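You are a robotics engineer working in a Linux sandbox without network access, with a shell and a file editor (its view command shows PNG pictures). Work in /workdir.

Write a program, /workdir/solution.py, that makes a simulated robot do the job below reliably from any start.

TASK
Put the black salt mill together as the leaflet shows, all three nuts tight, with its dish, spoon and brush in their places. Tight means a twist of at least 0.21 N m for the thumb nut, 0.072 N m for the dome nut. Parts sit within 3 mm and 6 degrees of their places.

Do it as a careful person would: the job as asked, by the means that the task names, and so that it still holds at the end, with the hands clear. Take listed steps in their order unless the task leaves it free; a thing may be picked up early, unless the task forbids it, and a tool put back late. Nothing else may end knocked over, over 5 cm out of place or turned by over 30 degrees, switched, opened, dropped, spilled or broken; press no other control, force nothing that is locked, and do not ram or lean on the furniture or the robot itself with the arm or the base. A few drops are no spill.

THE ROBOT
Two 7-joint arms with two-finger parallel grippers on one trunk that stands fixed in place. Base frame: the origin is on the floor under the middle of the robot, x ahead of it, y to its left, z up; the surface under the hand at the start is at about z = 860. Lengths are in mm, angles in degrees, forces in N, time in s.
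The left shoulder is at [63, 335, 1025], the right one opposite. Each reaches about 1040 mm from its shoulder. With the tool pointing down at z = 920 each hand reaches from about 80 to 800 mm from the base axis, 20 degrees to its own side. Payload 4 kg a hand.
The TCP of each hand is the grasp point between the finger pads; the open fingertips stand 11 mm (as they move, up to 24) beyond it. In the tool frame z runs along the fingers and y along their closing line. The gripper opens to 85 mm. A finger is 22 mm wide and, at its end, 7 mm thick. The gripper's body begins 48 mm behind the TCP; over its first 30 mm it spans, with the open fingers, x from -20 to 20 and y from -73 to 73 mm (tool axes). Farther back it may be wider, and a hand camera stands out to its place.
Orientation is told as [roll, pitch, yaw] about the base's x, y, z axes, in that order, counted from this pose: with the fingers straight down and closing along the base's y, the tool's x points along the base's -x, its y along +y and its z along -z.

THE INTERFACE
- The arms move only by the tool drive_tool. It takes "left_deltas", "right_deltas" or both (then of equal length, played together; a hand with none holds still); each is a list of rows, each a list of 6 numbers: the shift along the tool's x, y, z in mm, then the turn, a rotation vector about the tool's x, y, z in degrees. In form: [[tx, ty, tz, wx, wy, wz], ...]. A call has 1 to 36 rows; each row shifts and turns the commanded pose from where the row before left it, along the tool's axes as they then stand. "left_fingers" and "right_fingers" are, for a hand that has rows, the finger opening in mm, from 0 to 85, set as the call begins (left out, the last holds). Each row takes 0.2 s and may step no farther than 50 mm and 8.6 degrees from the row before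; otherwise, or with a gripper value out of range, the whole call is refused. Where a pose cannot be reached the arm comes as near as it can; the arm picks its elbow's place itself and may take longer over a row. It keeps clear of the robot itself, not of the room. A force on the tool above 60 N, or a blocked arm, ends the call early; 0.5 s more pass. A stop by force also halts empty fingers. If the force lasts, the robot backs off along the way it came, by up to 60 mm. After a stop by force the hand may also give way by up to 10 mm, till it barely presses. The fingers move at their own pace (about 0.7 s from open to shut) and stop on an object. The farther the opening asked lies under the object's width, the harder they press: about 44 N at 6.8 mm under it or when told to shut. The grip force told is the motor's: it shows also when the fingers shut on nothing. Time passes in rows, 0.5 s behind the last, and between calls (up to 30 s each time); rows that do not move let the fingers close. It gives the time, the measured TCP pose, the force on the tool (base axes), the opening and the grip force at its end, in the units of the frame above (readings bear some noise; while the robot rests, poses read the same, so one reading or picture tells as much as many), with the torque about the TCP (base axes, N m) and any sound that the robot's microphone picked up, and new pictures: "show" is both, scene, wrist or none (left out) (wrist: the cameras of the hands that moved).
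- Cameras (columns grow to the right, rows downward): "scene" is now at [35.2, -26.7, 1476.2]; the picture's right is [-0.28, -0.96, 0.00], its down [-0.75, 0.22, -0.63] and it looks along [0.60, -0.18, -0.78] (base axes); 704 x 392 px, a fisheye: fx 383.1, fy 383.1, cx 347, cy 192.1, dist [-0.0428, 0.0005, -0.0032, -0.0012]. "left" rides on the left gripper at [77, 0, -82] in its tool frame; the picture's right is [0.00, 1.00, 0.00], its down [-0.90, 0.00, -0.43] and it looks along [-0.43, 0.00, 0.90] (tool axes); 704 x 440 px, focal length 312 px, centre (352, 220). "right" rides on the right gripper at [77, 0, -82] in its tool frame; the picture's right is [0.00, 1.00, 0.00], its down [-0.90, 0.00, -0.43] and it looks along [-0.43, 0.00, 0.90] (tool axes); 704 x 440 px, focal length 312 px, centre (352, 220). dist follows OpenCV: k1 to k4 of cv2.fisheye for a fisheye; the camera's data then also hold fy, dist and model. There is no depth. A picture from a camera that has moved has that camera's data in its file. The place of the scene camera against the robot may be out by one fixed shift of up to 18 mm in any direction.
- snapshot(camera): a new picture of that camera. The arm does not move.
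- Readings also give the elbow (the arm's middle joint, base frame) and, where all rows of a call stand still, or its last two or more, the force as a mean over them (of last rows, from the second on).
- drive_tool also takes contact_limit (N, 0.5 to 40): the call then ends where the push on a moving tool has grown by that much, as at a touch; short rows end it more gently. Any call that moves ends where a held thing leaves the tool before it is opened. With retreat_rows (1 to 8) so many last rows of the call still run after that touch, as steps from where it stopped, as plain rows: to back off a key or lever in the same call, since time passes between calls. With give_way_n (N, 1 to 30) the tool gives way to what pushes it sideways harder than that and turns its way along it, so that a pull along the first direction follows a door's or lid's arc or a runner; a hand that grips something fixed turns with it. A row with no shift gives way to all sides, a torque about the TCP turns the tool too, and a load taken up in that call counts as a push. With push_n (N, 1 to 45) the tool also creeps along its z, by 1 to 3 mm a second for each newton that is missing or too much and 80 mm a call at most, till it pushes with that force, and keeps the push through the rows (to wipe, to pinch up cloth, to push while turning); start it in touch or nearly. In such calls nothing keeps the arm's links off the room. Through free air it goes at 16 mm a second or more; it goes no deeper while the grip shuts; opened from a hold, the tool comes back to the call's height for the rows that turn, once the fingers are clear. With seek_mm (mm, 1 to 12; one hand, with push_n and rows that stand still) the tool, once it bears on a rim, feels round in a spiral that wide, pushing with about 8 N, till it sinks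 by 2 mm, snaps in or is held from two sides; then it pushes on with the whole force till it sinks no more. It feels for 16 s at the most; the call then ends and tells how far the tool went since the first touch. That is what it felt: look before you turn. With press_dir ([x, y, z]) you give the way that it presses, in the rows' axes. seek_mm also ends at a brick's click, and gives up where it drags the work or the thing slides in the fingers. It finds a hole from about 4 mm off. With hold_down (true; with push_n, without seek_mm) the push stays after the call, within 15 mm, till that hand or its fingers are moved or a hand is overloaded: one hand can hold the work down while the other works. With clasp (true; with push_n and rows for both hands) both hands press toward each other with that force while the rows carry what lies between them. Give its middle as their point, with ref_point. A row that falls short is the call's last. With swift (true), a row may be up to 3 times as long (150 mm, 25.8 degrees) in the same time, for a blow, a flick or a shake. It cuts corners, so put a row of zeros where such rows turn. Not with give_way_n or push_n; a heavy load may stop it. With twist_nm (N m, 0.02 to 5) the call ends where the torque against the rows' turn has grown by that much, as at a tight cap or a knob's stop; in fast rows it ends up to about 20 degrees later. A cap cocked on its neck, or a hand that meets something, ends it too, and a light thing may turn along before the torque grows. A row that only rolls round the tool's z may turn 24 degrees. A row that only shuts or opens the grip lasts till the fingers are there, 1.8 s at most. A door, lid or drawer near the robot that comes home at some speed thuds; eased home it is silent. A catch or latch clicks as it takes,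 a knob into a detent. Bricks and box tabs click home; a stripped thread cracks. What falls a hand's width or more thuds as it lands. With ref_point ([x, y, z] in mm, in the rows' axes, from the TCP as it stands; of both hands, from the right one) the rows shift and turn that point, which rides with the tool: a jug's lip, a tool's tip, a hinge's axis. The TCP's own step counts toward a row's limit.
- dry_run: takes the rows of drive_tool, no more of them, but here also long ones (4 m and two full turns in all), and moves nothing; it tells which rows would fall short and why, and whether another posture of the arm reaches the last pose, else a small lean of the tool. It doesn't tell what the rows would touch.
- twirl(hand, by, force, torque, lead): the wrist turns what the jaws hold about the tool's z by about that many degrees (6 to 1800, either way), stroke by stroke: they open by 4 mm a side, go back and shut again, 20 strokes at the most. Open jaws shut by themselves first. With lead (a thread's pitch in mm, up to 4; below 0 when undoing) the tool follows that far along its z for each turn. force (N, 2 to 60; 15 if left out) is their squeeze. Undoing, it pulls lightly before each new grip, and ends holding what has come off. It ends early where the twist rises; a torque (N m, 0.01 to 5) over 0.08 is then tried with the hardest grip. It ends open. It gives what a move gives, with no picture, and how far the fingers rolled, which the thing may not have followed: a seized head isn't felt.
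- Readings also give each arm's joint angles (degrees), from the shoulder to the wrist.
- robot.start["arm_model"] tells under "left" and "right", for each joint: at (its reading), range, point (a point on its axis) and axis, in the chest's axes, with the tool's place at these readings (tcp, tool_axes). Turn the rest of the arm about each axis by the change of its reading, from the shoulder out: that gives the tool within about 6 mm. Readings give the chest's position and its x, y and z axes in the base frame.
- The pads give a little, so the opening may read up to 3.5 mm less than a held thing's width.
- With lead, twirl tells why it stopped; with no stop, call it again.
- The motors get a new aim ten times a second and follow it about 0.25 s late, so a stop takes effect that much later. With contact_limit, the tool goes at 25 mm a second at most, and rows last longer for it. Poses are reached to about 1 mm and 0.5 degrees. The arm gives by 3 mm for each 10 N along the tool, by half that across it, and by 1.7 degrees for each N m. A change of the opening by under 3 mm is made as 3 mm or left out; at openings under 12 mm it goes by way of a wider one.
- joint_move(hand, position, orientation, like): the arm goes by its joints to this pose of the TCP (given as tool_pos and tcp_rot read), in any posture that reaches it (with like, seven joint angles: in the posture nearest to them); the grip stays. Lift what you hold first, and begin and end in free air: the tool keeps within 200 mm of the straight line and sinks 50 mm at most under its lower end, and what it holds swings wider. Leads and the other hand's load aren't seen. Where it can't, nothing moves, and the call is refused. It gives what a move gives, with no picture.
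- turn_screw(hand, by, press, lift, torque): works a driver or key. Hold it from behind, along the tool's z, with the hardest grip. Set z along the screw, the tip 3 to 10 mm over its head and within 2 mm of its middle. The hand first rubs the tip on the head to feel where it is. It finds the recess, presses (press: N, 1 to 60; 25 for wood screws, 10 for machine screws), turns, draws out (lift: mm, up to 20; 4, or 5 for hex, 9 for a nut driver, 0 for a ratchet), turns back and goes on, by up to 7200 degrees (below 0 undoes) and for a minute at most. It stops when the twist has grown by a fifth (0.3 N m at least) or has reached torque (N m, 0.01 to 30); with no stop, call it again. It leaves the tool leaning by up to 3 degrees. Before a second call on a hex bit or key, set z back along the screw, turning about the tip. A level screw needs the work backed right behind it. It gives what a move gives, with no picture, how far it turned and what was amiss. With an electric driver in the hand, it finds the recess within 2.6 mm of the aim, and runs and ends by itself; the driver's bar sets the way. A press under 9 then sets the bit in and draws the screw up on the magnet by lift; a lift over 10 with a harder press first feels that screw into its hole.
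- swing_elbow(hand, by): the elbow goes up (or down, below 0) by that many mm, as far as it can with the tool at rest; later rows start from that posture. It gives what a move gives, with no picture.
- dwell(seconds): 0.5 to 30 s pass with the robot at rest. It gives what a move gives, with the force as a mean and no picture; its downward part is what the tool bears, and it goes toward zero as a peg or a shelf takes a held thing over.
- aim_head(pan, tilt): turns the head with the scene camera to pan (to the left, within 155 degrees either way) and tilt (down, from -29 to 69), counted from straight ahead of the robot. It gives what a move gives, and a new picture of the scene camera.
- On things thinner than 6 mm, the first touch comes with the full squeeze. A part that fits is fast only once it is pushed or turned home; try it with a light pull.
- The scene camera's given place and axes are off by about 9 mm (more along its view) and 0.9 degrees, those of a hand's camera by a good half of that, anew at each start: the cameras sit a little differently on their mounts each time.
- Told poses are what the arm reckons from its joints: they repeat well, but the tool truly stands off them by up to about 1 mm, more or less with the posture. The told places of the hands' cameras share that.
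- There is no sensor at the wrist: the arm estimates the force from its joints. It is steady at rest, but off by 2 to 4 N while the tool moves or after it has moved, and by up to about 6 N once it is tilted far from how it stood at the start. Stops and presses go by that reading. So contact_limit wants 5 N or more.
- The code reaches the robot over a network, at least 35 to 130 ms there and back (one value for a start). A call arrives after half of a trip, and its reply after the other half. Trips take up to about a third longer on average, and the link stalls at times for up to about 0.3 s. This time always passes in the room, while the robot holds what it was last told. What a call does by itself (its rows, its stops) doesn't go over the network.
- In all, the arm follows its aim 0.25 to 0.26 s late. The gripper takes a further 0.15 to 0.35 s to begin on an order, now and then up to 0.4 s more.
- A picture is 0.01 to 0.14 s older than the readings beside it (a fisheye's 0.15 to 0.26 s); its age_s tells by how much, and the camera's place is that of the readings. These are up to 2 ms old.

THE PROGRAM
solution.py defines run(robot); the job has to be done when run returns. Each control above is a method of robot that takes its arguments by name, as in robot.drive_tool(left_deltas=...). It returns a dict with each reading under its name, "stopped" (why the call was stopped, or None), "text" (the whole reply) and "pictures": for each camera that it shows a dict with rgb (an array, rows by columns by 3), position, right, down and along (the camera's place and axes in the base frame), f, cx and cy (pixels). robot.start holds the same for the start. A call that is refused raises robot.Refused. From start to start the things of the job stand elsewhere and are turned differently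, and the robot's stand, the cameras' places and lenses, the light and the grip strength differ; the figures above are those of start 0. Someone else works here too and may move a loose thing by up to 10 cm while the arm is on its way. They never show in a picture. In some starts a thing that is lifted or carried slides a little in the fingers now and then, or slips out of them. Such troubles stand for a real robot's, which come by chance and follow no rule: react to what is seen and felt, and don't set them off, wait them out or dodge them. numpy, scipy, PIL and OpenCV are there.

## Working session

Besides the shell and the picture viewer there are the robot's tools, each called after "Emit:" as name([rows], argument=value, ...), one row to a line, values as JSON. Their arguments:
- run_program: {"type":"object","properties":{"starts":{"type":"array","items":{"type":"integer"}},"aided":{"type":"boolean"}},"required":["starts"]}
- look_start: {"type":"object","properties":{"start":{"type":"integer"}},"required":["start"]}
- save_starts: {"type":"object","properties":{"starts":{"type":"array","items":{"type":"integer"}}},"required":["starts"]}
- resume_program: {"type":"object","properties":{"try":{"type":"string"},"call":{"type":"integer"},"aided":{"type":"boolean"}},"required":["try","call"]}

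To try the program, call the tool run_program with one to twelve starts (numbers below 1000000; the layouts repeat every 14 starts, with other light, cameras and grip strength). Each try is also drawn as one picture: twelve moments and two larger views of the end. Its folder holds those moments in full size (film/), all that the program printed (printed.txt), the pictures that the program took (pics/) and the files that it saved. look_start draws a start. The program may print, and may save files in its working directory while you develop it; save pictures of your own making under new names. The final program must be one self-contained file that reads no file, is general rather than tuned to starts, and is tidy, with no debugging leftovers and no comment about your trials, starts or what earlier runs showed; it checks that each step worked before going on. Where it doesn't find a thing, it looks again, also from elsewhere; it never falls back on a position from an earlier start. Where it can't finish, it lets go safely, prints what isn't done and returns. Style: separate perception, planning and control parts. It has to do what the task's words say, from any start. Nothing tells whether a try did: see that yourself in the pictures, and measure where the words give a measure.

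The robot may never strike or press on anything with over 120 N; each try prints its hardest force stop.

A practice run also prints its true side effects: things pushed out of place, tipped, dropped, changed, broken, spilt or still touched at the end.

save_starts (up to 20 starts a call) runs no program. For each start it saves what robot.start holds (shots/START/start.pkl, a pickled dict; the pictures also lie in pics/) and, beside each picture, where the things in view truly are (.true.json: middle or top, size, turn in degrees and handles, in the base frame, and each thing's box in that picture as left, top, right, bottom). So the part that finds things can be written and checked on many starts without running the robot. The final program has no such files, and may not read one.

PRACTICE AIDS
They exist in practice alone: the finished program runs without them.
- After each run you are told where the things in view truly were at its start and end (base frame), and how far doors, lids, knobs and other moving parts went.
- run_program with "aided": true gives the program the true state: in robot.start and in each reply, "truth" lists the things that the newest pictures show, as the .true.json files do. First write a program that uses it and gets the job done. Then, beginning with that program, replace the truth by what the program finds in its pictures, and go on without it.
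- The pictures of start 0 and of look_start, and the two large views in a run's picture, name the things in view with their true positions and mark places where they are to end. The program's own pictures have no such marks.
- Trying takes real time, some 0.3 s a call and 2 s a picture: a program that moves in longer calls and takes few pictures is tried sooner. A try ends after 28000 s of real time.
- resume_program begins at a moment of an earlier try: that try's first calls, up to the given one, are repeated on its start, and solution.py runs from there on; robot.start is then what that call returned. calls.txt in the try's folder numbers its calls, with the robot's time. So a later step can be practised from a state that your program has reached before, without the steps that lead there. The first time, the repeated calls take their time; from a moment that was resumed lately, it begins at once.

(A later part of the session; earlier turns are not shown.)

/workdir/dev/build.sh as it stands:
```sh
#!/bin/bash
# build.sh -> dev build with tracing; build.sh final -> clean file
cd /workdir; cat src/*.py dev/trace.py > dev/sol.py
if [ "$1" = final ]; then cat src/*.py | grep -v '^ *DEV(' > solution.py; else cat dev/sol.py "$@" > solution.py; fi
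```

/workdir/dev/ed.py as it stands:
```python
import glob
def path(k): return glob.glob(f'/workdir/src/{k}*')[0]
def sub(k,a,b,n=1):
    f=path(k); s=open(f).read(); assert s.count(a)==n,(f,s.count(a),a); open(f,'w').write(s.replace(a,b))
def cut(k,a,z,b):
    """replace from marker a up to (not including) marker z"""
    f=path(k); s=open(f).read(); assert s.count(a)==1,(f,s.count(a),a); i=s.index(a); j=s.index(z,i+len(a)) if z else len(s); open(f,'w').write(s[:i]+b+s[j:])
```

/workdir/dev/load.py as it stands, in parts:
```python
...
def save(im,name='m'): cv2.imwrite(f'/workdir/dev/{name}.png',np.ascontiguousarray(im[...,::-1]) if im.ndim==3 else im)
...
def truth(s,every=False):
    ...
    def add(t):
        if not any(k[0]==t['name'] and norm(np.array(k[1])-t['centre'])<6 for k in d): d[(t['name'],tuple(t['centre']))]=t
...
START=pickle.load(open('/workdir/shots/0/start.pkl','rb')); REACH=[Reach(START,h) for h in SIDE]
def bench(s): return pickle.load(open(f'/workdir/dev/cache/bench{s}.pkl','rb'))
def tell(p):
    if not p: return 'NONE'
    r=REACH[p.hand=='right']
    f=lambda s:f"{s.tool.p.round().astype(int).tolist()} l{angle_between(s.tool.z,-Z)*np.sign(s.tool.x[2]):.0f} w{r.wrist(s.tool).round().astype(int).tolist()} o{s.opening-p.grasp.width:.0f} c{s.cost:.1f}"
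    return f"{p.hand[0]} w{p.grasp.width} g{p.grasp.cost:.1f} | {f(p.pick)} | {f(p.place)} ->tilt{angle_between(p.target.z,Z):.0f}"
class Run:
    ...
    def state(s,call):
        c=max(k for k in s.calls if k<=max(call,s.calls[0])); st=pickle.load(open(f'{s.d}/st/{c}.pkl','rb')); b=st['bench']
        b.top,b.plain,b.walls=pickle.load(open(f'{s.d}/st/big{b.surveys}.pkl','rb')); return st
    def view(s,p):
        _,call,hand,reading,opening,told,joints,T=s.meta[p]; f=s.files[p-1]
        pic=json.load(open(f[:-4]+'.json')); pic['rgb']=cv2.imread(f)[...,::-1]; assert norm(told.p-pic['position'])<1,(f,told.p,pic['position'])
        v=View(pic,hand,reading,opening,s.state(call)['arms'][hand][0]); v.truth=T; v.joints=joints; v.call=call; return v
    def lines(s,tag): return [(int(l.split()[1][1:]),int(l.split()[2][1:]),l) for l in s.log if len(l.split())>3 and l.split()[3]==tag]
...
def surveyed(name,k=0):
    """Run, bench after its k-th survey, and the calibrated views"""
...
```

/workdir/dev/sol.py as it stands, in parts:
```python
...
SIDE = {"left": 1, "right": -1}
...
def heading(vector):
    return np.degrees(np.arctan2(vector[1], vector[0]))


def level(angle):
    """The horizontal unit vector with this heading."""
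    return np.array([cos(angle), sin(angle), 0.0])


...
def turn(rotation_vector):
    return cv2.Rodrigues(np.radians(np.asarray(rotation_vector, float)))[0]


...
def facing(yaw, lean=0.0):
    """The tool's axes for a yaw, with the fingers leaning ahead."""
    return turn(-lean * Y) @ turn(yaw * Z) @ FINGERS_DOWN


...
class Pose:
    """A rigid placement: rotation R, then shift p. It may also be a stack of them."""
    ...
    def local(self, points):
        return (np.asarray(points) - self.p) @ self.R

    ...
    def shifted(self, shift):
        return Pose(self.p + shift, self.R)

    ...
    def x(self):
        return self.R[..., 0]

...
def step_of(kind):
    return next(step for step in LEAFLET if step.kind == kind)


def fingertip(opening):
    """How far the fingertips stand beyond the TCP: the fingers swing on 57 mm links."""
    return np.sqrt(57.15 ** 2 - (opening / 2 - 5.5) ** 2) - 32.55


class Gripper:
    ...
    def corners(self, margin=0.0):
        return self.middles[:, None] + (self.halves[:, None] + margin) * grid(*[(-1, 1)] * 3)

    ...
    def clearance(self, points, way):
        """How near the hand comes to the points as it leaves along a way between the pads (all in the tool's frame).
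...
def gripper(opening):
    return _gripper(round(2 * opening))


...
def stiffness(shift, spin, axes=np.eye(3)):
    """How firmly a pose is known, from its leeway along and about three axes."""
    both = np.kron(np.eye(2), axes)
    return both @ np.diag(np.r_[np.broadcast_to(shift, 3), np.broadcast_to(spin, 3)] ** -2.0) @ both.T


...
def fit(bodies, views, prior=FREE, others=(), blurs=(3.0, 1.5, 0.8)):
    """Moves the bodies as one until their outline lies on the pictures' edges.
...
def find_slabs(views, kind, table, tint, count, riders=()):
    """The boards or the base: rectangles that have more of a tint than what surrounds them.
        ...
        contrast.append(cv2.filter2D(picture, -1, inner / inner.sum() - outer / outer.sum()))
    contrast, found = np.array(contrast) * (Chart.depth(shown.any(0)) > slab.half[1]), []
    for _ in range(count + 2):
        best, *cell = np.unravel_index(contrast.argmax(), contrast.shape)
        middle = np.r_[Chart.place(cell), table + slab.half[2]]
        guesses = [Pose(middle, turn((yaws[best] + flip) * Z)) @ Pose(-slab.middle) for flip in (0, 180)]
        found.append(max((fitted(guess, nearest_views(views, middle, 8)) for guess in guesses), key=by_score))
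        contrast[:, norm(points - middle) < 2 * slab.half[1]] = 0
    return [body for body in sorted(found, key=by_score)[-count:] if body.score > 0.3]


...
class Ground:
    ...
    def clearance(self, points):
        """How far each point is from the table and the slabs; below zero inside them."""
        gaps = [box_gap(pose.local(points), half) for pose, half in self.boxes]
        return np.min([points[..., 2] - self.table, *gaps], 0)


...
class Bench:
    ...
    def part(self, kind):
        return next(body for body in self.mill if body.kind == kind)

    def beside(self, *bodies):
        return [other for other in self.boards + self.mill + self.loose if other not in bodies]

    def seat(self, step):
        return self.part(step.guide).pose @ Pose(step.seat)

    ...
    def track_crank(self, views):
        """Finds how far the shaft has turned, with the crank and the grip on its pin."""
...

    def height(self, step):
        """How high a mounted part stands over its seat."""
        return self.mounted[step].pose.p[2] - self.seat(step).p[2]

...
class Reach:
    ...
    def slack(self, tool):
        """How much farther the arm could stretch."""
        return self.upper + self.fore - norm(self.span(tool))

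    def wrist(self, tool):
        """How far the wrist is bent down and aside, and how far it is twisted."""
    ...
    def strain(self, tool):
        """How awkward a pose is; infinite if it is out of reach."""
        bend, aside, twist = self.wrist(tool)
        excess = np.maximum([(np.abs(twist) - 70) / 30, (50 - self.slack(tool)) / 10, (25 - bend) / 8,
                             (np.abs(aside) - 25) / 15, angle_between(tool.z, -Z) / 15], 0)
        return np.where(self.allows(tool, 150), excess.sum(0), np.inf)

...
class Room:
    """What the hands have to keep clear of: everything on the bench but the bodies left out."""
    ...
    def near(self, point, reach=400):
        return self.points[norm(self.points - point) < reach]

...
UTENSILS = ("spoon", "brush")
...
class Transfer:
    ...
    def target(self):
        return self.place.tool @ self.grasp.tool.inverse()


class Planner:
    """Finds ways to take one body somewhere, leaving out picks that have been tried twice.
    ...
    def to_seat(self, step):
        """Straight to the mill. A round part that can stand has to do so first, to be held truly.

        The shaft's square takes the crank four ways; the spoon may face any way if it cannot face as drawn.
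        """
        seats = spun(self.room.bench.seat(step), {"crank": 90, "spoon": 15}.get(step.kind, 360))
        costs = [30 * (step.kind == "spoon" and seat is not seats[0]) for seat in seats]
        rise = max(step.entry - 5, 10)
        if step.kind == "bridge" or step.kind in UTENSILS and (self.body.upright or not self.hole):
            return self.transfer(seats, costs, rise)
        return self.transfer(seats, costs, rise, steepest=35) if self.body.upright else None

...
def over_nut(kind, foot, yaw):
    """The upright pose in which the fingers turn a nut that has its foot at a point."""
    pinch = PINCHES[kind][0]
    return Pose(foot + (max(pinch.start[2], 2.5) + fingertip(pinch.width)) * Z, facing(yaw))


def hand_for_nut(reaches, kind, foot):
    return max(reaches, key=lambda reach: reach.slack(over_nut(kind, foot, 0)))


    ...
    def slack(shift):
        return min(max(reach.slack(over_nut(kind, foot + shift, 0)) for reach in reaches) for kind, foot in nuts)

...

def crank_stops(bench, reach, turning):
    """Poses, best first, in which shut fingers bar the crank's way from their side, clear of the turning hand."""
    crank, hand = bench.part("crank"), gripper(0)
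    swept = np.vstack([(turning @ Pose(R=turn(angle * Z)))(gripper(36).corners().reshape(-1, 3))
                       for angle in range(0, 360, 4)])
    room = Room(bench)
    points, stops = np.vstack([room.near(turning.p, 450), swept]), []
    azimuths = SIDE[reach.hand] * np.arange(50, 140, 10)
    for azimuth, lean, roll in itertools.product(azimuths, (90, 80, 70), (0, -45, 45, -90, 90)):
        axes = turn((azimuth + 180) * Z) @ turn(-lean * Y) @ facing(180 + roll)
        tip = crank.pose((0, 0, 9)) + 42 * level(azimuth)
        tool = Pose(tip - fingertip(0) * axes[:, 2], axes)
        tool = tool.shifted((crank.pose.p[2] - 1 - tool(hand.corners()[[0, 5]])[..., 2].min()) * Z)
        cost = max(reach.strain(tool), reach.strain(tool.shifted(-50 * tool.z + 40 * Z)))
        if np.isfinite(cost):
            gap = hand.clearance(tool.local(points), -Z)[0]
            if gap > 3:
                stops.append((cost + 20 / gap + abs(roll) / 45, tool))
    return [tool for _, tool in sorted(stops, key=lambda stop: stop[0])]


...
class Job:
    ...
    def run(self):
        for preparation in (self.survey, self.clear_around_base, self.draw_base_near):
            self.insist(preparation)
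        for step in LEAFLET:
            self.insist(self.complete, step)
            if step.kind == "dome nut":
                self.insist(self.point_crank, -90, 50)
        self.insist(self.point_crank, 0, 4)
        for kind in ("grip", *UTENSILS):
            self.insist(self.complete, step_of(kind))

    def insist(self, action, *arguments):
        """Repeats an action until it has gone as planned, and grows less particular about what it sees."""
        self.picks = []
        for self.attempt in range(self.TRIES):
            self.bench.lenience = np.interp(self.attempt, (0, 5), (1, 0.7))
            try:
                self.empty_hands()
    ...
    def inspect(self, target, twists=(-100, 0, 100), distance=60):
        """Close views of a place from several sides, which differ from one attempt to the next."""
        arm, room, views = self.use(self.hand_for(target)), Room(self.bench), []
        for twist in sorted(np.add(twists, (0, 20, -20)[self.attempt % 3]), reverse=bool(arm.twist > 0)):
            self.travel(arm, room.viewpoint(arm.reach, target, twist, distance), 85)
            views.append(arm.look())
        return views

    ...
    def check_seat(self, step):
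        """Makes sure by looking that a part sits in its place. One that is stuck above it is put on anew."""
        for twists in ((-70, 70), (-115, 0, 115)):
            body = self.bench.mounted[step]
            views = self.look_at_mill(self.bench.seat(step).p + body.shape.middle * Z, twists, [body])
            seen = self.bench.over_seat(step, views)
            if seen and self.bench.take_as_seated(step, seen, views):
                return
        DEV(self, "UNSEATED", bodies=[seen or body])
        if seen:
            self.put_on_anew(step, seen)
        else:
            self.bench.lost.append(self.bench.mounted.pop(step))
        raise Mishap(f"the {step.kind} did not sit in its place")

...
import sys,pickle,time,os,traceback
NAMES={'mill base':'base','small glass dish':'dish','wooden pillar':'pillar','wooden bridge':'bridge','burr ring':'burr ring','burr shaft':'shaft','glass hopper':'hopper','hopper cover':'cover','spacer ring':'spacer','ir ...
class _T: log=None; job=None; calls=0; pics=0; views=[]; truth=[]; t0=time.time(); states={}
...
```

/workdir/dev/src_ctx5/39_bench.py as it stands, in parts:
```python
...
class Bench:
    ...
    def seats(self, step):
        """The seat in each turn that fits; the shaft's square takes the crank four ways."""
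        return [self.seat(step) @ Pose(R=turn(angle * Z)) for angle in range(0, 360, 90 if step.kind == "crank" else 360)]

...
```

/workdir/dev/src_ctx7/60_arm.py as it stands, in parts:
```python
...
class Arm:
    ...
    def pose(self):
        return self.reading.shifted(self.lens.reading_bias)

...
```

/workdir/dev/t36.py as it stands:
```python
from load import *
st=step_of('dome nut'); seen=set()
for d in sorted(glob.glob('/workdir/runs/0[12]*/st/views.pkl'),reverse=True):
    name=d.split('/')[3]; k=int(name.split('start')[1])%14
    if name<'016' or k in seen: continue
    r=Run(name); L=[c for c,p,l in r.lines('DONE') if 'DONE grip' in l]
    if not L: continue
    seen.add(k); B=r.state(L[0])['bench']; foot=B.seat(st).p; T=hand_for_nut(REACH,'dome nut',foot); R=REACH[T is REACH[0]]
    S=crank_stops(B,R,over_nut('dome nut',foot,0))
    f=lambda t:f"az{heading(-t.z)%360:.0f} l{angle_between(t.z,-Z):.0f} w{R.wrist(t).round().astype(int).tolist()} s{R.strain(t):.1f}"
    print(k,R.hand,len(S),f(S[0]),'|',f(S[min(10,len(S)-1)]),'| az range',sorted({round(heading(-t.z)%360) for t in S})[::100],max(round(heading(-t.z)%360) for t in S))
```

```bash
cd /workdir/dev && export OMP_NUM_THREADS=1 OPENBLAS_NUM_THREADS=1; grep -h " block" ../runs/02[01]*/log.txt ../runs/019*/log.txt | cut -c1-120; grep -n -B12 -A30 " block" ../runs/021_start44/log.txt | grep -v "  mill" | cut -c1-200 | head -70; python3 t36.py
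```

```text
1756 c948 p205   block [628.8 -33.2 1019.7] [-0.17 -0.97 -0.17] [-0.03 -0.17 0.98] | off[0.13 -0.21 0.3] F[1.4 -0.2 -1.8
1569 c838 p184   block [558.0 -33.9 1020.2] [-0.17 -0.97 -0.17] [-0.03 -0.17 0.98] | off[-0.06 -0 -0.15] F[-2.2 1.7 -2.6
1876 c1039 p226   block [584.1 -27.7 1020.6] [-0.17 -0.97 -0.17] [-0.03 -0.17 0.98] | off[-0.35 -0.05 -0.18] F[1.5 -0.8 
1898 c1073 p234   block [584.5 -3.3 1019.8] [-0.17 0.97 -0.17] [-0.03 0.17 0.98] | off[-0.14 0.33 -0.1] F[0.1 2.5 0.5] w
1616 c869 p190   block [628.3 -0.87 1020.3] [-0.17 -0.97 -0.17] [-0.03 -0.17 0.98] | off[0.24 0 0.01] F[-0.9 -2.2 -0.4] 
1852 c1086 p242   block [577.6 24.5 1020.4] [-0.17 0.97 -0.17] [-0.03 0.17 0.98] | off[0.05 0.1 -0.39] F[-1.2 0.5 3.0] w
2196 c1225 p269   block [536.2 45.4 1019.7] [0.85 -0.49 -0.17] [0.15 -0.09 0.98] | off[-0.1 0.04 0.01] F[-2.3 0.9 0.3] w
1940 c1100 p242   block [598.3 41.1 1020.2] [-0 -0.98 -0.17] [-0 -0.17 0.98] | off[-0.18 0.13 -0.02] F[3.3 0.5 2.2] w0.0
1767 c926 p202   block [551.7 4.4 1020.1] [0.6 -0.72 -0.34] [0.77 0.64 0] | off[-0.21 -0.21 0.17] F[-1.0 1.1 1.1] w0.0 
1849 c1041 p227   block [628.1 42.2 1019.6] [-0 -0.98 -0.17] [-0 -0.17 0.98] | off[0.14 -0.08 -0.21] F[-1.8 1.8 0.3] w0.
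1543 c827 p181   block [537.3 24.1 1020.6] [-0.17 0.97 -0.17] [-0.03 0.17 0.98] | off[-0.19 -0.06 -0.04] F[1.1 0.1 1.8] 
2354 c1388 p305   block [559.2 33.9 1020.2] [-0.17 -0.97 -0.17] [-0.03 -0.17 0.98] | off[0.01 -0.08 0.04] F[0.7 3.6 0.9]
2081 c1152 p251   block [610.4 -9.1 1020.6] [-0.17 0.97 -0.17] [-0.03 0.17 0.98] | off[-0.02 -0.11 -0.14] F[3.1 -0.3 2.1
1814 c1016 p222   block [557.9 4.6 1019.6] [-0.17 -0.97 -0.17] [-0.03 -0.17 0.98] | off[-0.13 -0.09 -0.3] F[-3.1 1.8 2.4
1911 c1031 p228   block [562.0 11.2 1019.1] [-0.17 -0.97 -0.17] [-0.03 -0.17 0.98] | off[0.09 0.23 -0.41] F[-1.9 -0.6 -1
1832 c970 p211   block [591.8 -50.7 1020.0] [0 0.98 -0.17] [0 0.17 0.98] | off[-0.16 0.26 0.15] F[-1.5 -1.5 -2.6] w0.0 
1753 c924 p197   block [583.6 41.6 1020.0] [-0 -0.98 -0.17] [-0 -0.17 0.98] | off[0.12 -0.3 -0.23] F[0.8 2.3 -4.4] w0.0 
1827 c1027 p225   block [624.0 -50.5 1020.5] [-0.16 0.93 -0.34] [0.98 0.17 -0] | off[-0.28 -0.17 -0.26] F[-0.3 0.5 2.5] 
1742 c952 p207   block [628.4 40.8 1019.6] [-0 -0.98 -0.17] [-0 -0.17 0.98] | off[-0.47 -0.07 -0.2] F[-1.1 1.4 -0.8] w0.
1755 c1012 p228   block [535.2 24.0 1019.3] [-0.17 0.97 -0.17] [-0.03 0.17 0.98] | off[0.18 -0.01 0.06] F[-0.7 0.5 -4.3]
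1584 c836 p181   block [556.3 8.8 1018.8] [-0.17 -0.97 -0.17] [-0.03 -0.17 0.98] | off[-0.39 -0.23 -0.06] F[-0.9 -0.3 0.
1946 c1088 p239   block [576.2 29.1 1019.6] [-0.17 0.97 -0.17] [-0.03 0.17 0.98] | off[0.01 0.34 -0.05] F[-2.3 -3.8 0.2]
305-1715 c893 p197   pre [0.25 0.15 -0] 0.73 0.83
306-1720 c896 p197   gripped 22.1 21.4 | off[0.09 0.18 0.24] F[-0.6 0.5 -0.7] w22.1 
307-1720 c897 p198   taken hold-plan[-0.56 0.12 0.23] [0.22 -0.26 0]
308-1728 c902 p199   slide 0.62 0.63 0.11 False
310-1728 c902 p199   hover base[588.2 -52.3 909.4] t0 y144.6 s0.68 (true d[1.0 0 -1.0] t0 y145.0) | off[-0.18 -0.06 0.15] F[0.1 2.5 -1.2] w22.1 
311-1730 c904 p200   slide 0.61 0.62 0.09 False
313-1730 c904 p200   hover base[588.5 -52.3 909.4] t0 y144.6 s0.68 (true d[1.0 0 -1.0] t0 y145.0) | off[-0.06 -0.18 0.13] F[-0.4 0.8 -1.2] w22.1 
314-1734 c906 p200   down 0.05 [-0.57 -0.25 4.1] | off[-0.34 -0.13 0] F[0.6 3.4 0.2] w22.1 stopped in row 10 (right han
316-1747 c917 p202   over 0.64 [-0.26 0.25 3.9] 1.8 [0.04 -0.03 -0.17]
317:1767 c926 p202   block [551.7 4.4 1020.1] [0.6 -0.72 -0.34] [0.77 0.64 0] | off[-0.21 -0.21 0.17] F[-1.0 1.1 1.1] w0.0 
319-1838 c932 p203   twirl 1800 0.11 [593.2 -45.3 1046.7] 870.0 | off[0 0 0] F[1.1 0.5 -0.7] w32.7 
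320-1911 c934 p203   twirl 1800 0.11 [592.8 -46.6 1044.1] 910.0 | off[0 0 0] F[1.2 1.4 -1.4] w32.7 
321-1988 c936 p203   SOUND [heard: thud]
322-1988 c936 p203   twirl 1800 0.11 [592.0 -45.5 1046.2] 692.0 | off[0 0 0] F[0.6 1.9 -0.1] w32.3 the twist at the wrist rose 
323-2001 c938 p203   twirl 60 0.11 [594.1 -46.7 1045.2] 3.0 | off[0 0 0] F[0.8 2.9 -0.5] w32.3 the twist at the wrist rose 
324-2014 c940 p203   twirl 60 0.11 [593.0 -46.9 1045.5] 2.0 | off[0 0 0] F[0.7 0.6 -0.7] w32.3 the twist at the wrist rose 
325-2027 c942 p203   twirl 30 0.15 [593.4 -46.7 1045.1] 7.0 | off[0 0 0] F[0.6 0.8 -0.4] w32.3 the twist at the wrist rose 
327-2051 c956 p205   over 0.59 [-0.25 -0.03 0.09] 0.77 [0.05 -0.04 -0.12]
328-2051 c956 p205 TIGHT True 0.09 dome nut[594.1 -46.8 1026.1] t0 s0.60 (true d[-0 1.0 -1.0] t0)
329-2051 c956 p205 DONE dome nut[594.1 -46.8 1026.1] t0 s0.60 (true d[-0 1.0 -1.0] t0)
331-2061 c964 p207 POINT -90 97.8
333-2088 c973 p208   twirl 97.8 None [593.1 -47.0 1043.8] 98.0 | off[0 0 0] F[1.0 2.2 -0.4] w32.3 
335-2099 c982 p210 POINT -90 0.52
336-2123 c997 p213   recognise spoon[622.3 313.0 918.7] t0 y-98.1 s0.69 (true d[-0 -0 -2.0] t0 y-97.0)
337-2123 c997 p213 LOCATE spoon spoon[622.1 313.0 918.7] t0 y-98.1 s0.82 (true d[-0 -0 -2.0] t0 y-97.0) spoon[622.3 313.0 918.7] t0 y-98.1 s0.69 (true d[-0 -0 -2.0] t0 y-97.0)
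338-2123 c998 p213 PLAN spoon left w4.3 g2.9 | [624 314 970] l10 w[75 10 81] o16 c1.1 | [599 -117 980] l10 w[80 1 4] o9 c3.3 ->tilt0
339-2140 c1002 p214   pre [-0.35 -0.56 -0] 0.37 0.69
340-2142 c1004 p215   pre [0.15 -0.47 0] 0.49 0.69
341-2146 c1007 p215   gripped 4.0 4.3 | off[-0.13 -0.02 -0.18] F[0.5 1.3 1.2] w4.0 
342-2146 c1008 p216   taken hold-plan[0.64 0.21 0.04] [0.2 0.19 0.04]
343-2160 c1014 p217   slide 0.7 0.71 0.25 False
345-2160 c1014 p217   hover base[588.8 -52.8 909.4] t0 y144.6 s0.68 (true d[0 1.0 -1.0] t0 y145.0) | off[-0.17 -0.05 -0.03] F[-0.6 1.3 -0.9] w4.0 
346-2163 c1016 p218   slide 0.7 0.71 0.33 False
13 right 2 az280 l70 w[89, 67, -37] s7.5 | az280 l70 w[89, 67, 143] s9.9 | az range [280] 280
1 left 56 az90 l80 w[53, -80, -56] s9.0 | az100 l70 w[15, -68, -141] s11.1 | az range [80] 130
11 left 51 az80 l80 w[86, -77, -57] s8.8 | az100 l70 w[4, -66, 39] s10.0 | az range [80] 130
9 left 53 az80 l80 w[82, -78, -57] s8.8 | az90 l80 w[25, -80, 33] s9.0 | az range [70] 130
8 right 39 az280 l80 w[92, 77, 50] s8.8 | az260 l70 w[10, 66, -43] s9.3 | az range [240] 280
5 left 48 az80 l80 w[92, -76, -59] s8.7 | az100 l70 w[9, -67, 37] s9.4 | az range [80] 120
4 right 52 az280 l80 w[65, 79, 57] s8.9 | az270 l70 w[22, 69, 143] s10.4 | az range [240] 290
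3 left 56 az90 l80 w[58, -80, -50] s9.0 | az100 l70 w[20, -68, -138] s10.3 | az range [80] 130
2 left 16 az130 l70 w[-40, -29, 67] s13.0 | az120 l90 w[-80, -52, -44] s20.9 | az range [120] 130
12 right 64 az280 l80 w[72, 79, 52] s8.9 | az270 l70 w[28, 69, 140] s9.9 | az range [230] 290
10 left 59 az80 l80 w[92, -78, -46] s8.8 | az90 l70 w[42, -70, -138] s9.9 | az range [80] 130
7 left 63 az80 l80 w[73, -79, -50] s8.9 | az90 l70 w[29, -69, -139] s9.9 | az range [70] 130
6 left 63 az80 l80 w[65, -79, -53] s9.0 | az90 l70 w[23, -68, -141] s10.2 | az range [70] 130
0 left 57 az80 l80 w[80, -79, -43] s8.9 | az90 l70 w[34, -69, -135] s9.8 | az range [80] 130
```

```bash
cd /workdir/dev && export OMP_NUM_THREADS=1 OPENBLAS_NUM_THREADS=1; cat > t40.py <<'E'
from load import *
st=step_of('dome nut'); print([list(x) for x in START['arm_model']['left']['range']], REACH[0].tool_length, REACH[0].upper,REACH[0].fore)
for name in ('021_start44','021_start69','021_start45'):
    r=Run(name); L=[c for c,p,l in r.lines('DONE') if 'DONE grip' in l]
    B=r.state(L[0])['bench']; foot=B.seat(st).p; T=hand_for_nut(REACH,'dome nut',foot); R=REACH[T is REACH[0]]
    print(name,foot,[round(q.slack(over_nut('dome nut',foot,0))) for q in REACH],R.hand)
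    turning=over_nut('dome nut',foot,0); crank, hand = B.part("crank"), gripper(0)
    swept = np.vstack([(turning @ Pose(R=turn(angle * Z)))(gripper(36).corners().reshape(-1, 3)) for angle in range(0, 360, 4)])
    room=Room(B)
    for azimuth in SIDE[R.hand]*np.arange(70,140,10):
      for lean in (80,):
        axes = turn((azimuth + 180) * Z) @ turn(-lean * Y) @ facing(180)
        tip = crank.pose((0, 0, 9)) + 42 * level(azimuth)
        tool = Pose(tip - fingertip(0) * axes[:, 2], axes)
        tool = tool.shifted((crank.pose.p[2] - 1 - tool(hand.corners()[[0, 5]])[..., 2].min()) * Z)
        o=tool.shifted(-50 * tool.z + 40 * Z)
        print('  ',azimuth,lean,R.wrist(tool).round(),R.wrist(o).round(),R.strain(tool).round(1),R.strain(o).round(1),hand.clearance(tool.local(swept),-Z)[0].round(1),hand.clearance(tool.local(room.near(turning.p,450)),-Z)[0].round(1))
E
python3 t40.py; cat ../src/60_arm.py
```

```text
[[-175.0, 175.0], [-126.0, 126.0], [-175.0, 175.0], [2.0, 145.0], [-175.0, 175.0], [-117.0, 117.0], [-175.0, 175.0]] 309.50008077543373 420.7971720437294 314.48359257678294
021_start44 [ 593.39  -45.96 1016.38] [5, 48] left
   70 80 [124. -70. -46.] [138. -66. -38.] inf inf 5.0 3.7
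   80 80 [ 95. -77. -51.] [113. -73. -48.] 8.8 inf 5.0 -2.2
   90 80 [ 41. -80. -53.] [ 75. -79. -51.] 9.0 8.9 5.0 -4.0
   100 80 [-13. -75. -51.] [ 14. -79. -51.] 13.4 10.3 5.0 -4.6
   110 80 [-39. -64. -47.] [-26. -70. -48.] 16.0 14.7 5.0 -1.2
   120 80 [-54. -50. -39.] [-45. -57. -41.] 16.9 16.2 5.0 4.4
   130 80 [-63. -32. -27.] [-56. -38. -29.] 16.9 16.3 5.0 5.0
021_start69 [ 612.88   14.08 1014.92] [20, 7] right
   -70 80 [132.  67.  43.] [146.  64.  32.] inf inf 5.0 5.0
   -80 80 [106.  74.  50.] [122.  71.  46.] 8.6 inf 5.0 5.0
   -90 80 [62. 80. 53.] [91. 77. 51.] 9.0 8.8 5.0 0.7
   -100 80 [ 1. 78. 52.] [34. 80. 51.] 11.8 9.0 5.0 -3.6
   -110 80 [-32.  68.  49.] [-16.  74.  49.] 15.4 13.7 5.0 -4.1
   -120 80 [-50.  55.  42.] [-40.  62.  44.] 16.7 15.9 5.0 -3.7
   -130 80 [-61.  39.  31.] [-53.  45.  33.] 17.0 16.4 5.0 1.3
021_start45 [ 628.35  -23.63 1016.37] [-10, 11] left
   70 80 [135. -68. -37.] [150. -65. -24.] inf inf 5.0 5.0
   80 80 [106. -75. -47.] [123. -72. -42.] 8.7 inf 5.0 5.0
   90 80 [ 58. -80. -50.] [ 88. -78. -48.] 9.0 8.9 5.0 5.0
   100 80 [ -1. -77. -49.] [ 28. -80. -49.] 12.0 9.0 5.0 5.0
   110 80 [-32. -67. -46.] [-18. -72. -47.] 15.2 13.8 5.0 5.0
   120 80 [-48. -54. -40.] [-40. -60. -41.] 16.4 15.7 5.0 5.0
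   130 80 [-59. -37. -29.] [-52. -43. -31.] 16.6 16.2 5.0 5.0
# =============================================================================
# Control
# =============================================================================

STILL = [0.0] * 6


class Mishap(Exception):
    """Something went other than planned."""


class FellShort(Mishap):
    """An arm could not go all the way."""


class Unseen(Mishap):
    """A part has been sought everywhere in vain."""


class Slip(Mishap):
    """A part has left the fingers."""

    def __init__(self, body):
        super().__init__(f"the {body.kind} slipped out of the fingers")
        self.body = body


class Link:
    """The robot, and what it told last."""

    def __init__(self, robot):
        self.robot = robot
        self.state = dict(robot.start)

    def call(self, name, **arguments):
        try:
            reply = getattr(self.robot, name)(**arguments)
        except self.robot.Refused as refusal:
            raise Mishap(f"{name} was refused: {refusal}") from refusal
        self.state.update(reply)
        return reply


class Arm:
    """One arm with its gripper and camera."""

    RELAXED_JOINTS = (-18, 10, 0, 88, 0, 88, 45)

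    def __init__(self, link, hand):
        self.link, self.hand, self.side = link, hand, SIDE[hand]
        self.reach = Reach(link.state, hand)
        self.lens = Lens(self.reading.inverse() @ told_pose(self._picture()))
        self.aim = self.pose
        self.load, self.opening_asked = None, self.opening

    def told(self, name):
        return self.link.state[f"{self.hand}_{name}"]

    @property
    def reading(self):
        axes = Rotation.from_euler("xyz", self.told("tcp_rot"), degrees=True).as_matrix()
        return Pose(self.told("tool_pos"), axes @ FINGERS_DOWN)

    @property
    def pose(self):
        return self.reading.shifted(self.lens.reading_bias)

    @property
    def aim(self):
        """The commanded pose, from which the next rows count."""
        return self._aim.shifted(self.lens.reading_bias)

    @aim.setter
    def aim(self, pose):
        self._aim = pose.shifted(-self.lens.reading_bias)

    @property
    def opening(self):
        return self.told("opening")

    @property
    def twist(self):
        angles = self.told("joint angles")
        reckoned, read = self.reach.twist(self.aim), -self.side * (angles[4] + angles[6])
        return read + wrap(reckoned - read)

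    @property
    def awkward(self):
        """Whether the arm has wound itself into a posture with little way left."""
        angles = self.told("joint angles")
        return angles[1] < 0 or abs(angles[2]) > 65

    @property
    def held(self):
        return self.load and Body(self.load.kind, self.pose @ self.load.hold)

    def _picture(self):
        return self.link.call("snapshot", camera=self.hand)["pictures"][self.hand]

    def look(self):
        return View(self._picture(), self.hand, self.reading, self.opening, self.lens)

    def drive(self, rows, fingers=None, **options):
        """Plays the rows, in as many calls as it takes. Returns why it stopped early, or None."""
        if fingers is not None:
            options[f"{self.hand}_fingers"] = self.opening_asked = float(np.clip(fingers, 0, 85))
        for first in range(0, len(rows), 36):
            options[f"{self.hand}_deltas"] = rows[first:first + 36]
            stopped = self.link.call("drive_tool", **options)["stopped"]
            if self.load and (self.opening < self.opening_asked + 1.5 or "left the tool" in str(stopped)):
                self.aim, body, self.load = self.pose, self.held, None
                raise Slip(body)
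            if stopped:
                return stopped
        return None

    def rows_to(self, goals, step, spin):
        rows, here = [], self.aim
        for goal in goals:
            shift, rotation = goal.p - here.p, turn_vector(here.R.T @ goal.R)
            count = int(max(norm(shift) / step, norm(rotation) / spin)) + 1
            rows += [(np.r_[shift @ here.R @ turn(rotation * k / count), rotation] / count).tolist()
                     for k in range(count)]
            here = goal
        return rows

    def can_follow(self, goals):
        rows = self.rows_to(goals, 1000, 180)
        try:
            return "every row is in reach" in self.link.call("dry_run", **{f"{self.hand}_deltas": rows})["text"]
        except Mishap:
            return False

    def move(self, *goals, step=45.0, **options):
        """Goes through the goals in straight lines. Returns why it stopped early, or None."""
        start, goal = self.aim, goals[-1]
        stopped = self.drive(self.rows_to(goals, step, 8.4) + [STILL], **options)
        if "on the row's line" in str(stopped):
            way = unit(goal.p - start.p)
            goal = goal.shifted(dot(self.pose.p - goal.p, way) * way)
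        elif stopped:
            goal = self.pose
        off = norm(self.pose.p - goal.p) + norm(turn_vector(self.pose.R @ goal.R.T))
        self.aim = goal if off < (5 if "contact_limit" in options else 2) and "push_n" not in options else self.pose
        return stopped

    def glide(self, *goals, **options):
        """A move through free air."""
        stopped = self.move(*goals, **options)
        if stopped:
            raise Mishap(f"the {self.hand} hand did not get there: {stopped}")
        if norm(self.pose.p - goals[-1].p) > 8:
            raise FellShort(f"the {self.hand} hand does not reach so far")
        self.aim = self.aim.shifted((self.pose.p - self.aim.p) / 2)

    def feel(self, goal, limit=7.0):
        """Goes slowly until it touches something. Returns whether it did."""
        return bool(self.move(goal, step=max(2.0, norm(goal.p - self.aim.p) / 30), contact_limit=limit))

    def creep(self, goal):
        """Goes slowly, close to things but without touching them."""
        self.glide(goal, step=5, contact_limit=10)

    def set_fingers(self, opening):
        self.drive([STILL] * 2, fingers=opening)

    def press_down(self, *goals, **options):
        """Moves, or stays, while it presses lightly downward."""
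        return self.move(*goals or [self.aim] * 2, push_n=6, press_dir=(-Z @ self.aim.R).tolist(), **options)

    def twirl(self, angle, **options):
        """Turns what is between the fingers. Returns whether the torque asked for has ended it."""
        stopped = self.link.call("twirl", hand=self.hand, by=float(angle), **options)["stopped"]
        self.aim = self.pose
        DEV(None, "  twirl", angle, options.get("torque"), self.pose.p, self.link.state.get("fingers rolled"), arm=self)
        return "rose to the torque" in str(stopped)

    def relax(self, pose):
        """Goes to a pose in free air by the joints, which leaves the arm in an easy posture."""
        turns = Rotation.from_matrix(pose.R @ FINGERS_DOWN).as_euler("xyz", degrees=True)
        with suppress(Mishap):
            self.link.call("joint_move", hand=self.hand, position=pose.p.tolist(), orientation=turns.tolist(),
                           like=list(self.RELAXED_JOINTS))
            self.aim = self.pose
        DEV(None, "  relaxed", self.hand, self.told("joint angles"), arm=self)
```

```bash
cd /workdir/dev && export OMP_NUM_THREADS=1 OPENBLAS_NUM_THREADS=1; grep -h -E "DONE crank" ../runs/021_start{44,69,45}/log.txt | cut -c1-150; grep -n -B6 -A25 "UNSEATED" ../runs/021_start44/log.txt | cut -c1-170 | head -50
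```

```text
1631 c831 p182 DONE crank[591.3 -17.4 1019.1] t3 y93.9 s0.48 (true d[1.0 -1.0 -2.0] t4 y94.0)
1572 c839 p184 DONE crank[602.4 -11.6 1017.8] t4 y-111.4 s0.50 (true d[-0 1.0 -1.0] t4 y-111.0)
1717 c945 p207 DONE crank[603.3 -35.1 1019.0] t4 y-154.8 s0.60 (true d[1.0 -1.0 -1.0] t4 y-155.0)
374-2304 c1098 p235   mill 0.45 [-0.18 -0.42 -0]
375-2304 c1098 p235 POINT 0 0.13
376-2315 c1106 p237   mill 0.46 [-0.17 0.22 -0]
377-2315 c1106 p237   over 0.15 [-0.08 -0.45 -2.9] 8.9 [-0.05 -0.02 -0.54]
378-2331 c1118 p240   mill 0.43 [-0.28 0.05 -0]
379-2331 c1118 p240   over 0.15 [0.83 -2.4 3.3] 3.2 [0.07 -0.12 -0.77]
380:2331 c1118 p240 UNSEATED grip[544.8 -16.8 1031.4] t11 s0.53 (true d[173.0 -79.0 -160.0] t79)
381-2331 c1118 p240 MISHAP the grip did not sit in its place
382-2350 c1134 p244 SEARCH [544.8 -16.8 1031.4] grip[718.8 -97.9 869.8] t79 s0.78 (true d[-1.0 2.0 1.0] t79)
383-2367 c1146 p247   recognise grip[717.0 -96.3 870.9] t80 s0.82 (true d[1.0 0 0] t79)
384-2367 c1146 p247 LOCATE grip grip[718.8 -97.9 869.8] t79 s0.78 (true d[-1.0 2.0 1.0] t79) grip[717.0 -96.3 870.9] t80 s0.82 (true d[1.0 0 0] t79)
385-2367 c1147 p247 PLAN grip right w23.4 g3.1 | [722 -109 892] l-18 w[70 16 -67] o16 c3.7 | [601 -313 912] l70 w[106 55 81] o16 c7.2 ->tilt0
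386-2376 c1151 p248   pre [0.02 -0.29 0] 0.65 0.82
387-2379 c1153 p249   pre [-0.09 0.32 0] 0.57 0.82
388-2384 c1156 p249   gripped 24.1 23.4 | off[0.44 0.12 0.07] F[0 3.0 -1.4] w24.1 
389-2384 c1157 p250   taken hold-plan[0.87 0.28 -2.1] [-0.06 0.58 -0.17]
390-2393 c1162 p251   slide 0.78 0.78 0.09 False
391-2399 c1164 p251   set down [0.82 0.18 1.3] | off[0.65 0.02 -0.02] F[3.2 2.7 -3.5] w24.1 stopped in row 8 (right hand
392-2419 c1179 p254   recognise grip[600.6 -292.8 895.3] t0 s0.91 (true d[1.0 -0 -1.0] t0)
393-2419 c1179 p254 LOCATE grip grip[600.8 -293.8 895.6] t0 s0.00 (true d[1.0 1.0 -2.0] t0) grip[600.6 -292.8 895.3] t0 s0.91 (true d[1.0 -0 -1.0] t0)
394-2419 c1180 p254 PLAN grip right w23.4 g2.8 | [601 -293 920] l0 w[66 0 -20] o16 c0.0 | [543 -21 1055] l11 w[76 6 36] o16 c0.9 ->tilt11
395-2424 c1184 p255   pre [0.29 0.11 0] 0.76 0.91
396-2426 c1186 p256   pre [0.21 -0.36 -0] 0.74 0.91
397-2431 c1189 p256   gripped 23.8 23.4 | off[0.1 0.23 0.04] F[1.4 1.4 0.3] w23.8 
398-2431 c1190 p257   taken hold-plan[-0.1 0.16 -0.03] [-0.27 0.13 0]
399-2438 c1195 p258   slide 0.54 0.58 0.41 False
400-2438 c1195 p258   mill 0.54 [0.41 0.4 0]
401-2438 c1195 p258   hover base[587.9 -51.7 909.4] t0 y144.6 s0.68 (true d[1.0 -0 -1.0] t0 y145.0) | off[0 0 0] F[0 1.2 -2.1] w23.8 
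402-2440 c1197 p259   slide 0.55 0.59 0.39 False
403-2440 c1197 p259   mill 0.51 [-0.31 -0.23 0]
404-2440 c1197 p259   hover base[587.6 -51.9 909.4] t0 y144.6 s0.68 (true d[1.0 -0 -1.0] t0 y145.0) | off[0.29 0.12 0.17] F[0.8 0.8 -0.6] w23.8 
405-2444 c1199 p259   down 11.6 [-0.12 0.47 11.6] | off[0.09 0.34 0] F[0.6 1.9 1.5] w23.8 stopped in row 9 (right hand
```

```bash
cd /workdir/dev && export OMP_NUM_THREADS=1 OPENBLAS_NUM_THREADS=1; cat > t41.py <<'E'
from load import *
import sol
r=Run('021_start44')
for c,ps in ((956,(204,205)),(964,(206,207)),(982,(209,210)),(1098,(234,235)),(1098,(236,237)),(1118,(238,239,240))):
    V=[r.view(p) for p in ps]; T=[t for t in V[-1].truth if t['name']=='iron crank']
    for alone in (0,1):
        B=r.state(min(c,1098))['bench']
        if alone: B.mounted.pop(step_of('grip'))
        B.track_crank(V); k=B.part('crank'); print(ps,alone,k.middle,round(k.tilt,1),round(heading(k.pose.x),1),round(fit(B.rotor,V,stiffness(.01,.01),B.beside(*B.rotor))[1],2),[(t['centre'],t['tilt'],t['yaw']) for t in T])
E
python3 t41.py
```

```text
(204, 205) 0 [ 570.2   -34.16 1019.89] 1.4 152.5 0.38 [([569.0, -34.0, 1019.0], 0, 153.0)]
(204, 205) 1 [ 569.94  -34.27 1019.93] 0.3 152.6 0.57 [([569.0, -34.0, 1019.0], 0, 153.0)]
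(206, 207) 0 [ 570.19  -33.97 1019.62] 3.8 152.4 0.37 [([569.0, -34.0, 1019.0], 0, 153.0)]
(206, 207) 1 [ 569.63  -34.36 1019.7 ] 0.4 152.5 0.57 [([569.0, -34.0, 1019.0], 0, 153.0)]
(209, 210) 0 [ 608.36  -23.58 1018.75] 5.1 54.7 0.3 [([610.0, -24.0, 1019.0], 0, 55.0)]
(209, 210) 1 [ 609.51  -23.39 1018.95] 0.4 54.5 0.5 [([610.0, -24.0, 1019.0], 0, 55.0)]
(234, 235) 0 [ 569.98  -31.87 1018.92] 13.5 144.5 0.29 [([572.0, -30.0, 1019.0], 0, 145.0)]
(234, 235) 1 [ 570.91  -30.12 1018.7 ] 1.2 144.8 0.55 [([572.0, -30.0, 1019.0], 0, 145.0)]
(236, 237) 0 [ 571.45  -29.77 1017.74] 4.6 144.8 0.31 [([572.0, -30.0, 1019.0], 0, 145.0)]
(236, 237) 1 [ 571.03  -30.28 1018.29] 0.7 144.9 0.56 [([572.0, -30.0, 1019.0], 0, 145.0)]
(238, 239, 240) 0 [ 570.18  -31.73 1018.71] 10.5 145.2 0.31 [([572.0, -30.0, 1019.0], 0, 145.0)]
(238, 239, 240) 1 [ 570.96  -29.99 1018.87] 0.9 144.9 0.56 [([572.0, -30.0, 1019.0], 0, 145.0)]
```

```bash
cd /workdir/dev && export OMP_NUM_THREADS=1 OPENBLAS_NUM_THREADS=1; cat > e1.py <<'E'
from ed import *
sub('39','''    def height(self, step):
''','''    def take_as_gone(self, step, views):
        """Notes that a part is not on the mill after all. A crank without its grip is fitted anew."""
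        self.lost.append(self.mounted.pop(step))
        if step.kind == "grip":
            self.track_crank(views)

    def height(self, step):
''')
sub('70','''            self.bench.lost.append(self.bench.mounted.pop(step))
''','''            self.bench.take_as_gone(step, views)
''')
sub('70','''            if step.kind == "dome nut":
                self.insist(self.point_crank, -90, 50)
        self.insist(self.point_crank, 0, 4)
        for kind in ("grip", *UTENSILS):
            self.insist(self.complete, step_of(kind))
''','''            if step.kind == "dome nut":
                self.check_again("grip")
                self.insist(self.point_crank, -90, 50)
        self.insist(self.point_crank, 0, 3)
        self.check_again("grip", *UTENSILS)
        self.insist(self.point_crank, 0, 4)

    def check_again(self, *kinds):
        """Sees to it that parts which merely rest in their places are still there."""
        for kind in kinds:
            self.insist(self.complete, step_of(kind))
''')
sub('44','''        The shaft's square takes the crank four ways; the spoon may face any way if it cannot face as drawn.
        """
''','''        The shaft's square takes the crank four ways, of which one may leave no room to hold it.
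        The spoon may face any way if it cannot face as drawn.
        """
''')
sub('44','''        costs = [30 * (step.kind == "spoon" and seat is not seats[0]) for seat in seats]
''','''        costs = [15 * crowds_stop(self.reaches, seat) if step.kind == "crank" else 30 * (seat is not seats[0])
                 for seat in seats]
''')
sub('46','''def crank_stops(''','''def crowds_stop(reaches, crank):
    """Whether a crank in this pose points to where the fingers have to go that bar its way."""
    return SIDE[hand_for_nut(reaches, "dome nut", crank.p).hand] * crank.x[1] < -0.7


def crank_stops(''')
E
python3 e1.py; ./build.sh; cat > t42.py <<'E'
from load import *
import sol
st=step_of('crank'); seen=set()
for d in sorted(glob.glob('/workdir/runs/0[12]*/st/views.pkl'),reverse=True):
    name=d.split('/')[3]; k=int(name.split('start')[1])%14
    if name<'016' or k in seen: continue
    r=Run(name); L=[c for c,p,l in r.lines('PLAN') if 'PLAN crank' in l]
    if not L: continue
    seen.add(k); s=r.state(L[-1]); B=s['bench']; b=next(b for b in B.loose if b.kind=='crank'); p=Planner(B,b,REACH,lambda *a:True).to_seat(st)
    print(k,hand_for_nut(REACH,'dome nut',B.seat(st).p).hand,hand_for_nut(REACH,'dome nut',B.seat(step_of('dome nut')).p).hand,round(heading(s['plan'].target.x)),'->',p and round(heading(p.target.x)),tell(p))
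r,B,V=surveyed('021_start53'); print(r.lines('SURVEY')); 
import inspect
src=inspect.getsource(find_slabs).replace("return [body for body in sorted(found, key=by_score)[-count:] if body.score > 0.3]","return found,picture"); exec(src)
F,pic=find_slabs(V,'base',B.table,(-1,0,0),1)
for b in F: print(b.middle,heading(b.pose.x),b.score)
print([t for t in truth(11) if t['name']=='mill base'])
save(np.uint8(np.clip(-pic,0,255))[::-1,::-1].repeat(2,0).repeat(2,1))
E
python3 t42.py
```

```text
13 left left -110 -> 160 r w18 g4.4 | [670, -196, 905] l10 w[57, -2, -9] o16 c0.7 | [609, 16, 1031] l10 w[88, -8, -48] o16 c2.1 ->tilt0
1 right right -173 -> -173 r w18 g3.5 | [514, -222, 904] l-0 w[56, 0, 87] o16 c0.6 | [584, -24, 1031] l0 w[93, 0, -23] o16 c0.7 ->tilt0
11 right right 13 -> 13 r w18 g4.4 | [498, -307, 905] l0 w[53, 0, -36] o16 c0.0 | [550, -53, 1032] l-0 w[86, 0, -17] o16 c0.0 ->tilt0
9 right right -164 -> -164 r w18 g4.4 | [513, -310, 906] l-0 w[55, 0, 86] o16 c0.5 | [547, -60, 1031] l0 w[85, 0, -13] o16 c0.0 ->tilt0
8 left left -145 -> -145 r w18 g5.9 | [564, -309, 906] l10 w[46, -5, -29] o16 c0.7 | [596, 54, 1033] l10 w[82, 0, 0] o16 c1.1 ->tilt0
5 right right 20 -> 20 r w18 g3.5 | [500, -417, 904] l0 w[54, 0, -38] o16 c0.0 | [547, -31, 1030] l0 w[87, 0, -11] o16 c0.0 ->tilt0
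4 left left 3 -> 3 r w18 g4.4 | [554, -251, 906] l5 w[54, -4, -48] o16 c0.3 | [523, 89, 1031] l5 w[88, -3, -38] o16 c0.7 ->tilt0
3 right right -155 -> -155 r w18 g4.4 | [605, -230, 906] l5 w[63, 5, 73] o16 c0.4 | [627, -24, 1033] l5 w[90, 0, -3] o16 c1.9 ->tilt0
2 right right 93 -> 3 r w18 g3.5 | [562, -206, 904] l0 w[60, 0, -80] o16 c0.4 | [593, -46, 1031] l0 w[92, 0, -25] o16 c0.5 ->tilt0
12 left left 36 -> 36 r w18 g5.7 | [603, -153, 906] l10 w[52, -4, -22] o16 c0.7 | [566, 90, 1032] l10 w[81, -1, -4] o16 c0.9 ->tilt0
10 right right -160 -> -160 r w18 g3.5 | [625, -320, 905] l-0 w[66, 0, -10] o16 c0.0 | [617, -66, 1031] l-0 w[94, 0, -5] o16 c1.6 ->tilt0
7 right right -108 -> -108 r w18 g3.5 | [669, -347, 904] l0 w[72, 0, 43] o16 c0.0 | [573, -92, 1031] l0 w[86, 0, 47] o16 c0.0 ->tilt0
6 right right 3 -> 3 r w18 g3.5 | [579, -342, 905] l0 w[61, 0, 64] o16 c0.0 | [546, -99, 1033] l-0 w[83, 0, -23] o16 c0.0 ->tilt0
0 right right -157 -> -157 r w18 g3.5 | [487, -284, 904] l-0 w[52, 0, 71] o16 c0.0 | [618, -98, 1030] l-0 w[92, 0, 0] o16 c0.4 ->tilt0
[(104, 26, '104 c104 p26 SURVEY 860.0 [] '), (206, 50, '234 c206 p50 SURVEY 860.1 [] ')]
[ 362.35 -697.82  907.99] 91.48706274779559 0.1796007828490106
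[ 358.19 -519.1   907.73] 91.51595304709265 0.17851365409804226
[ 352.01 -264.91  907.48] -88.71521123665946 0.15144114253469762
[{'name': 'mill base', 'centre': [555.0, -45.0, 908.0], 'size': [190.0, 118.0, 96.0], 'yaw': -27.0, 'tilt': 0, 'foot_top_z': [860.0, 956.0]}]
```

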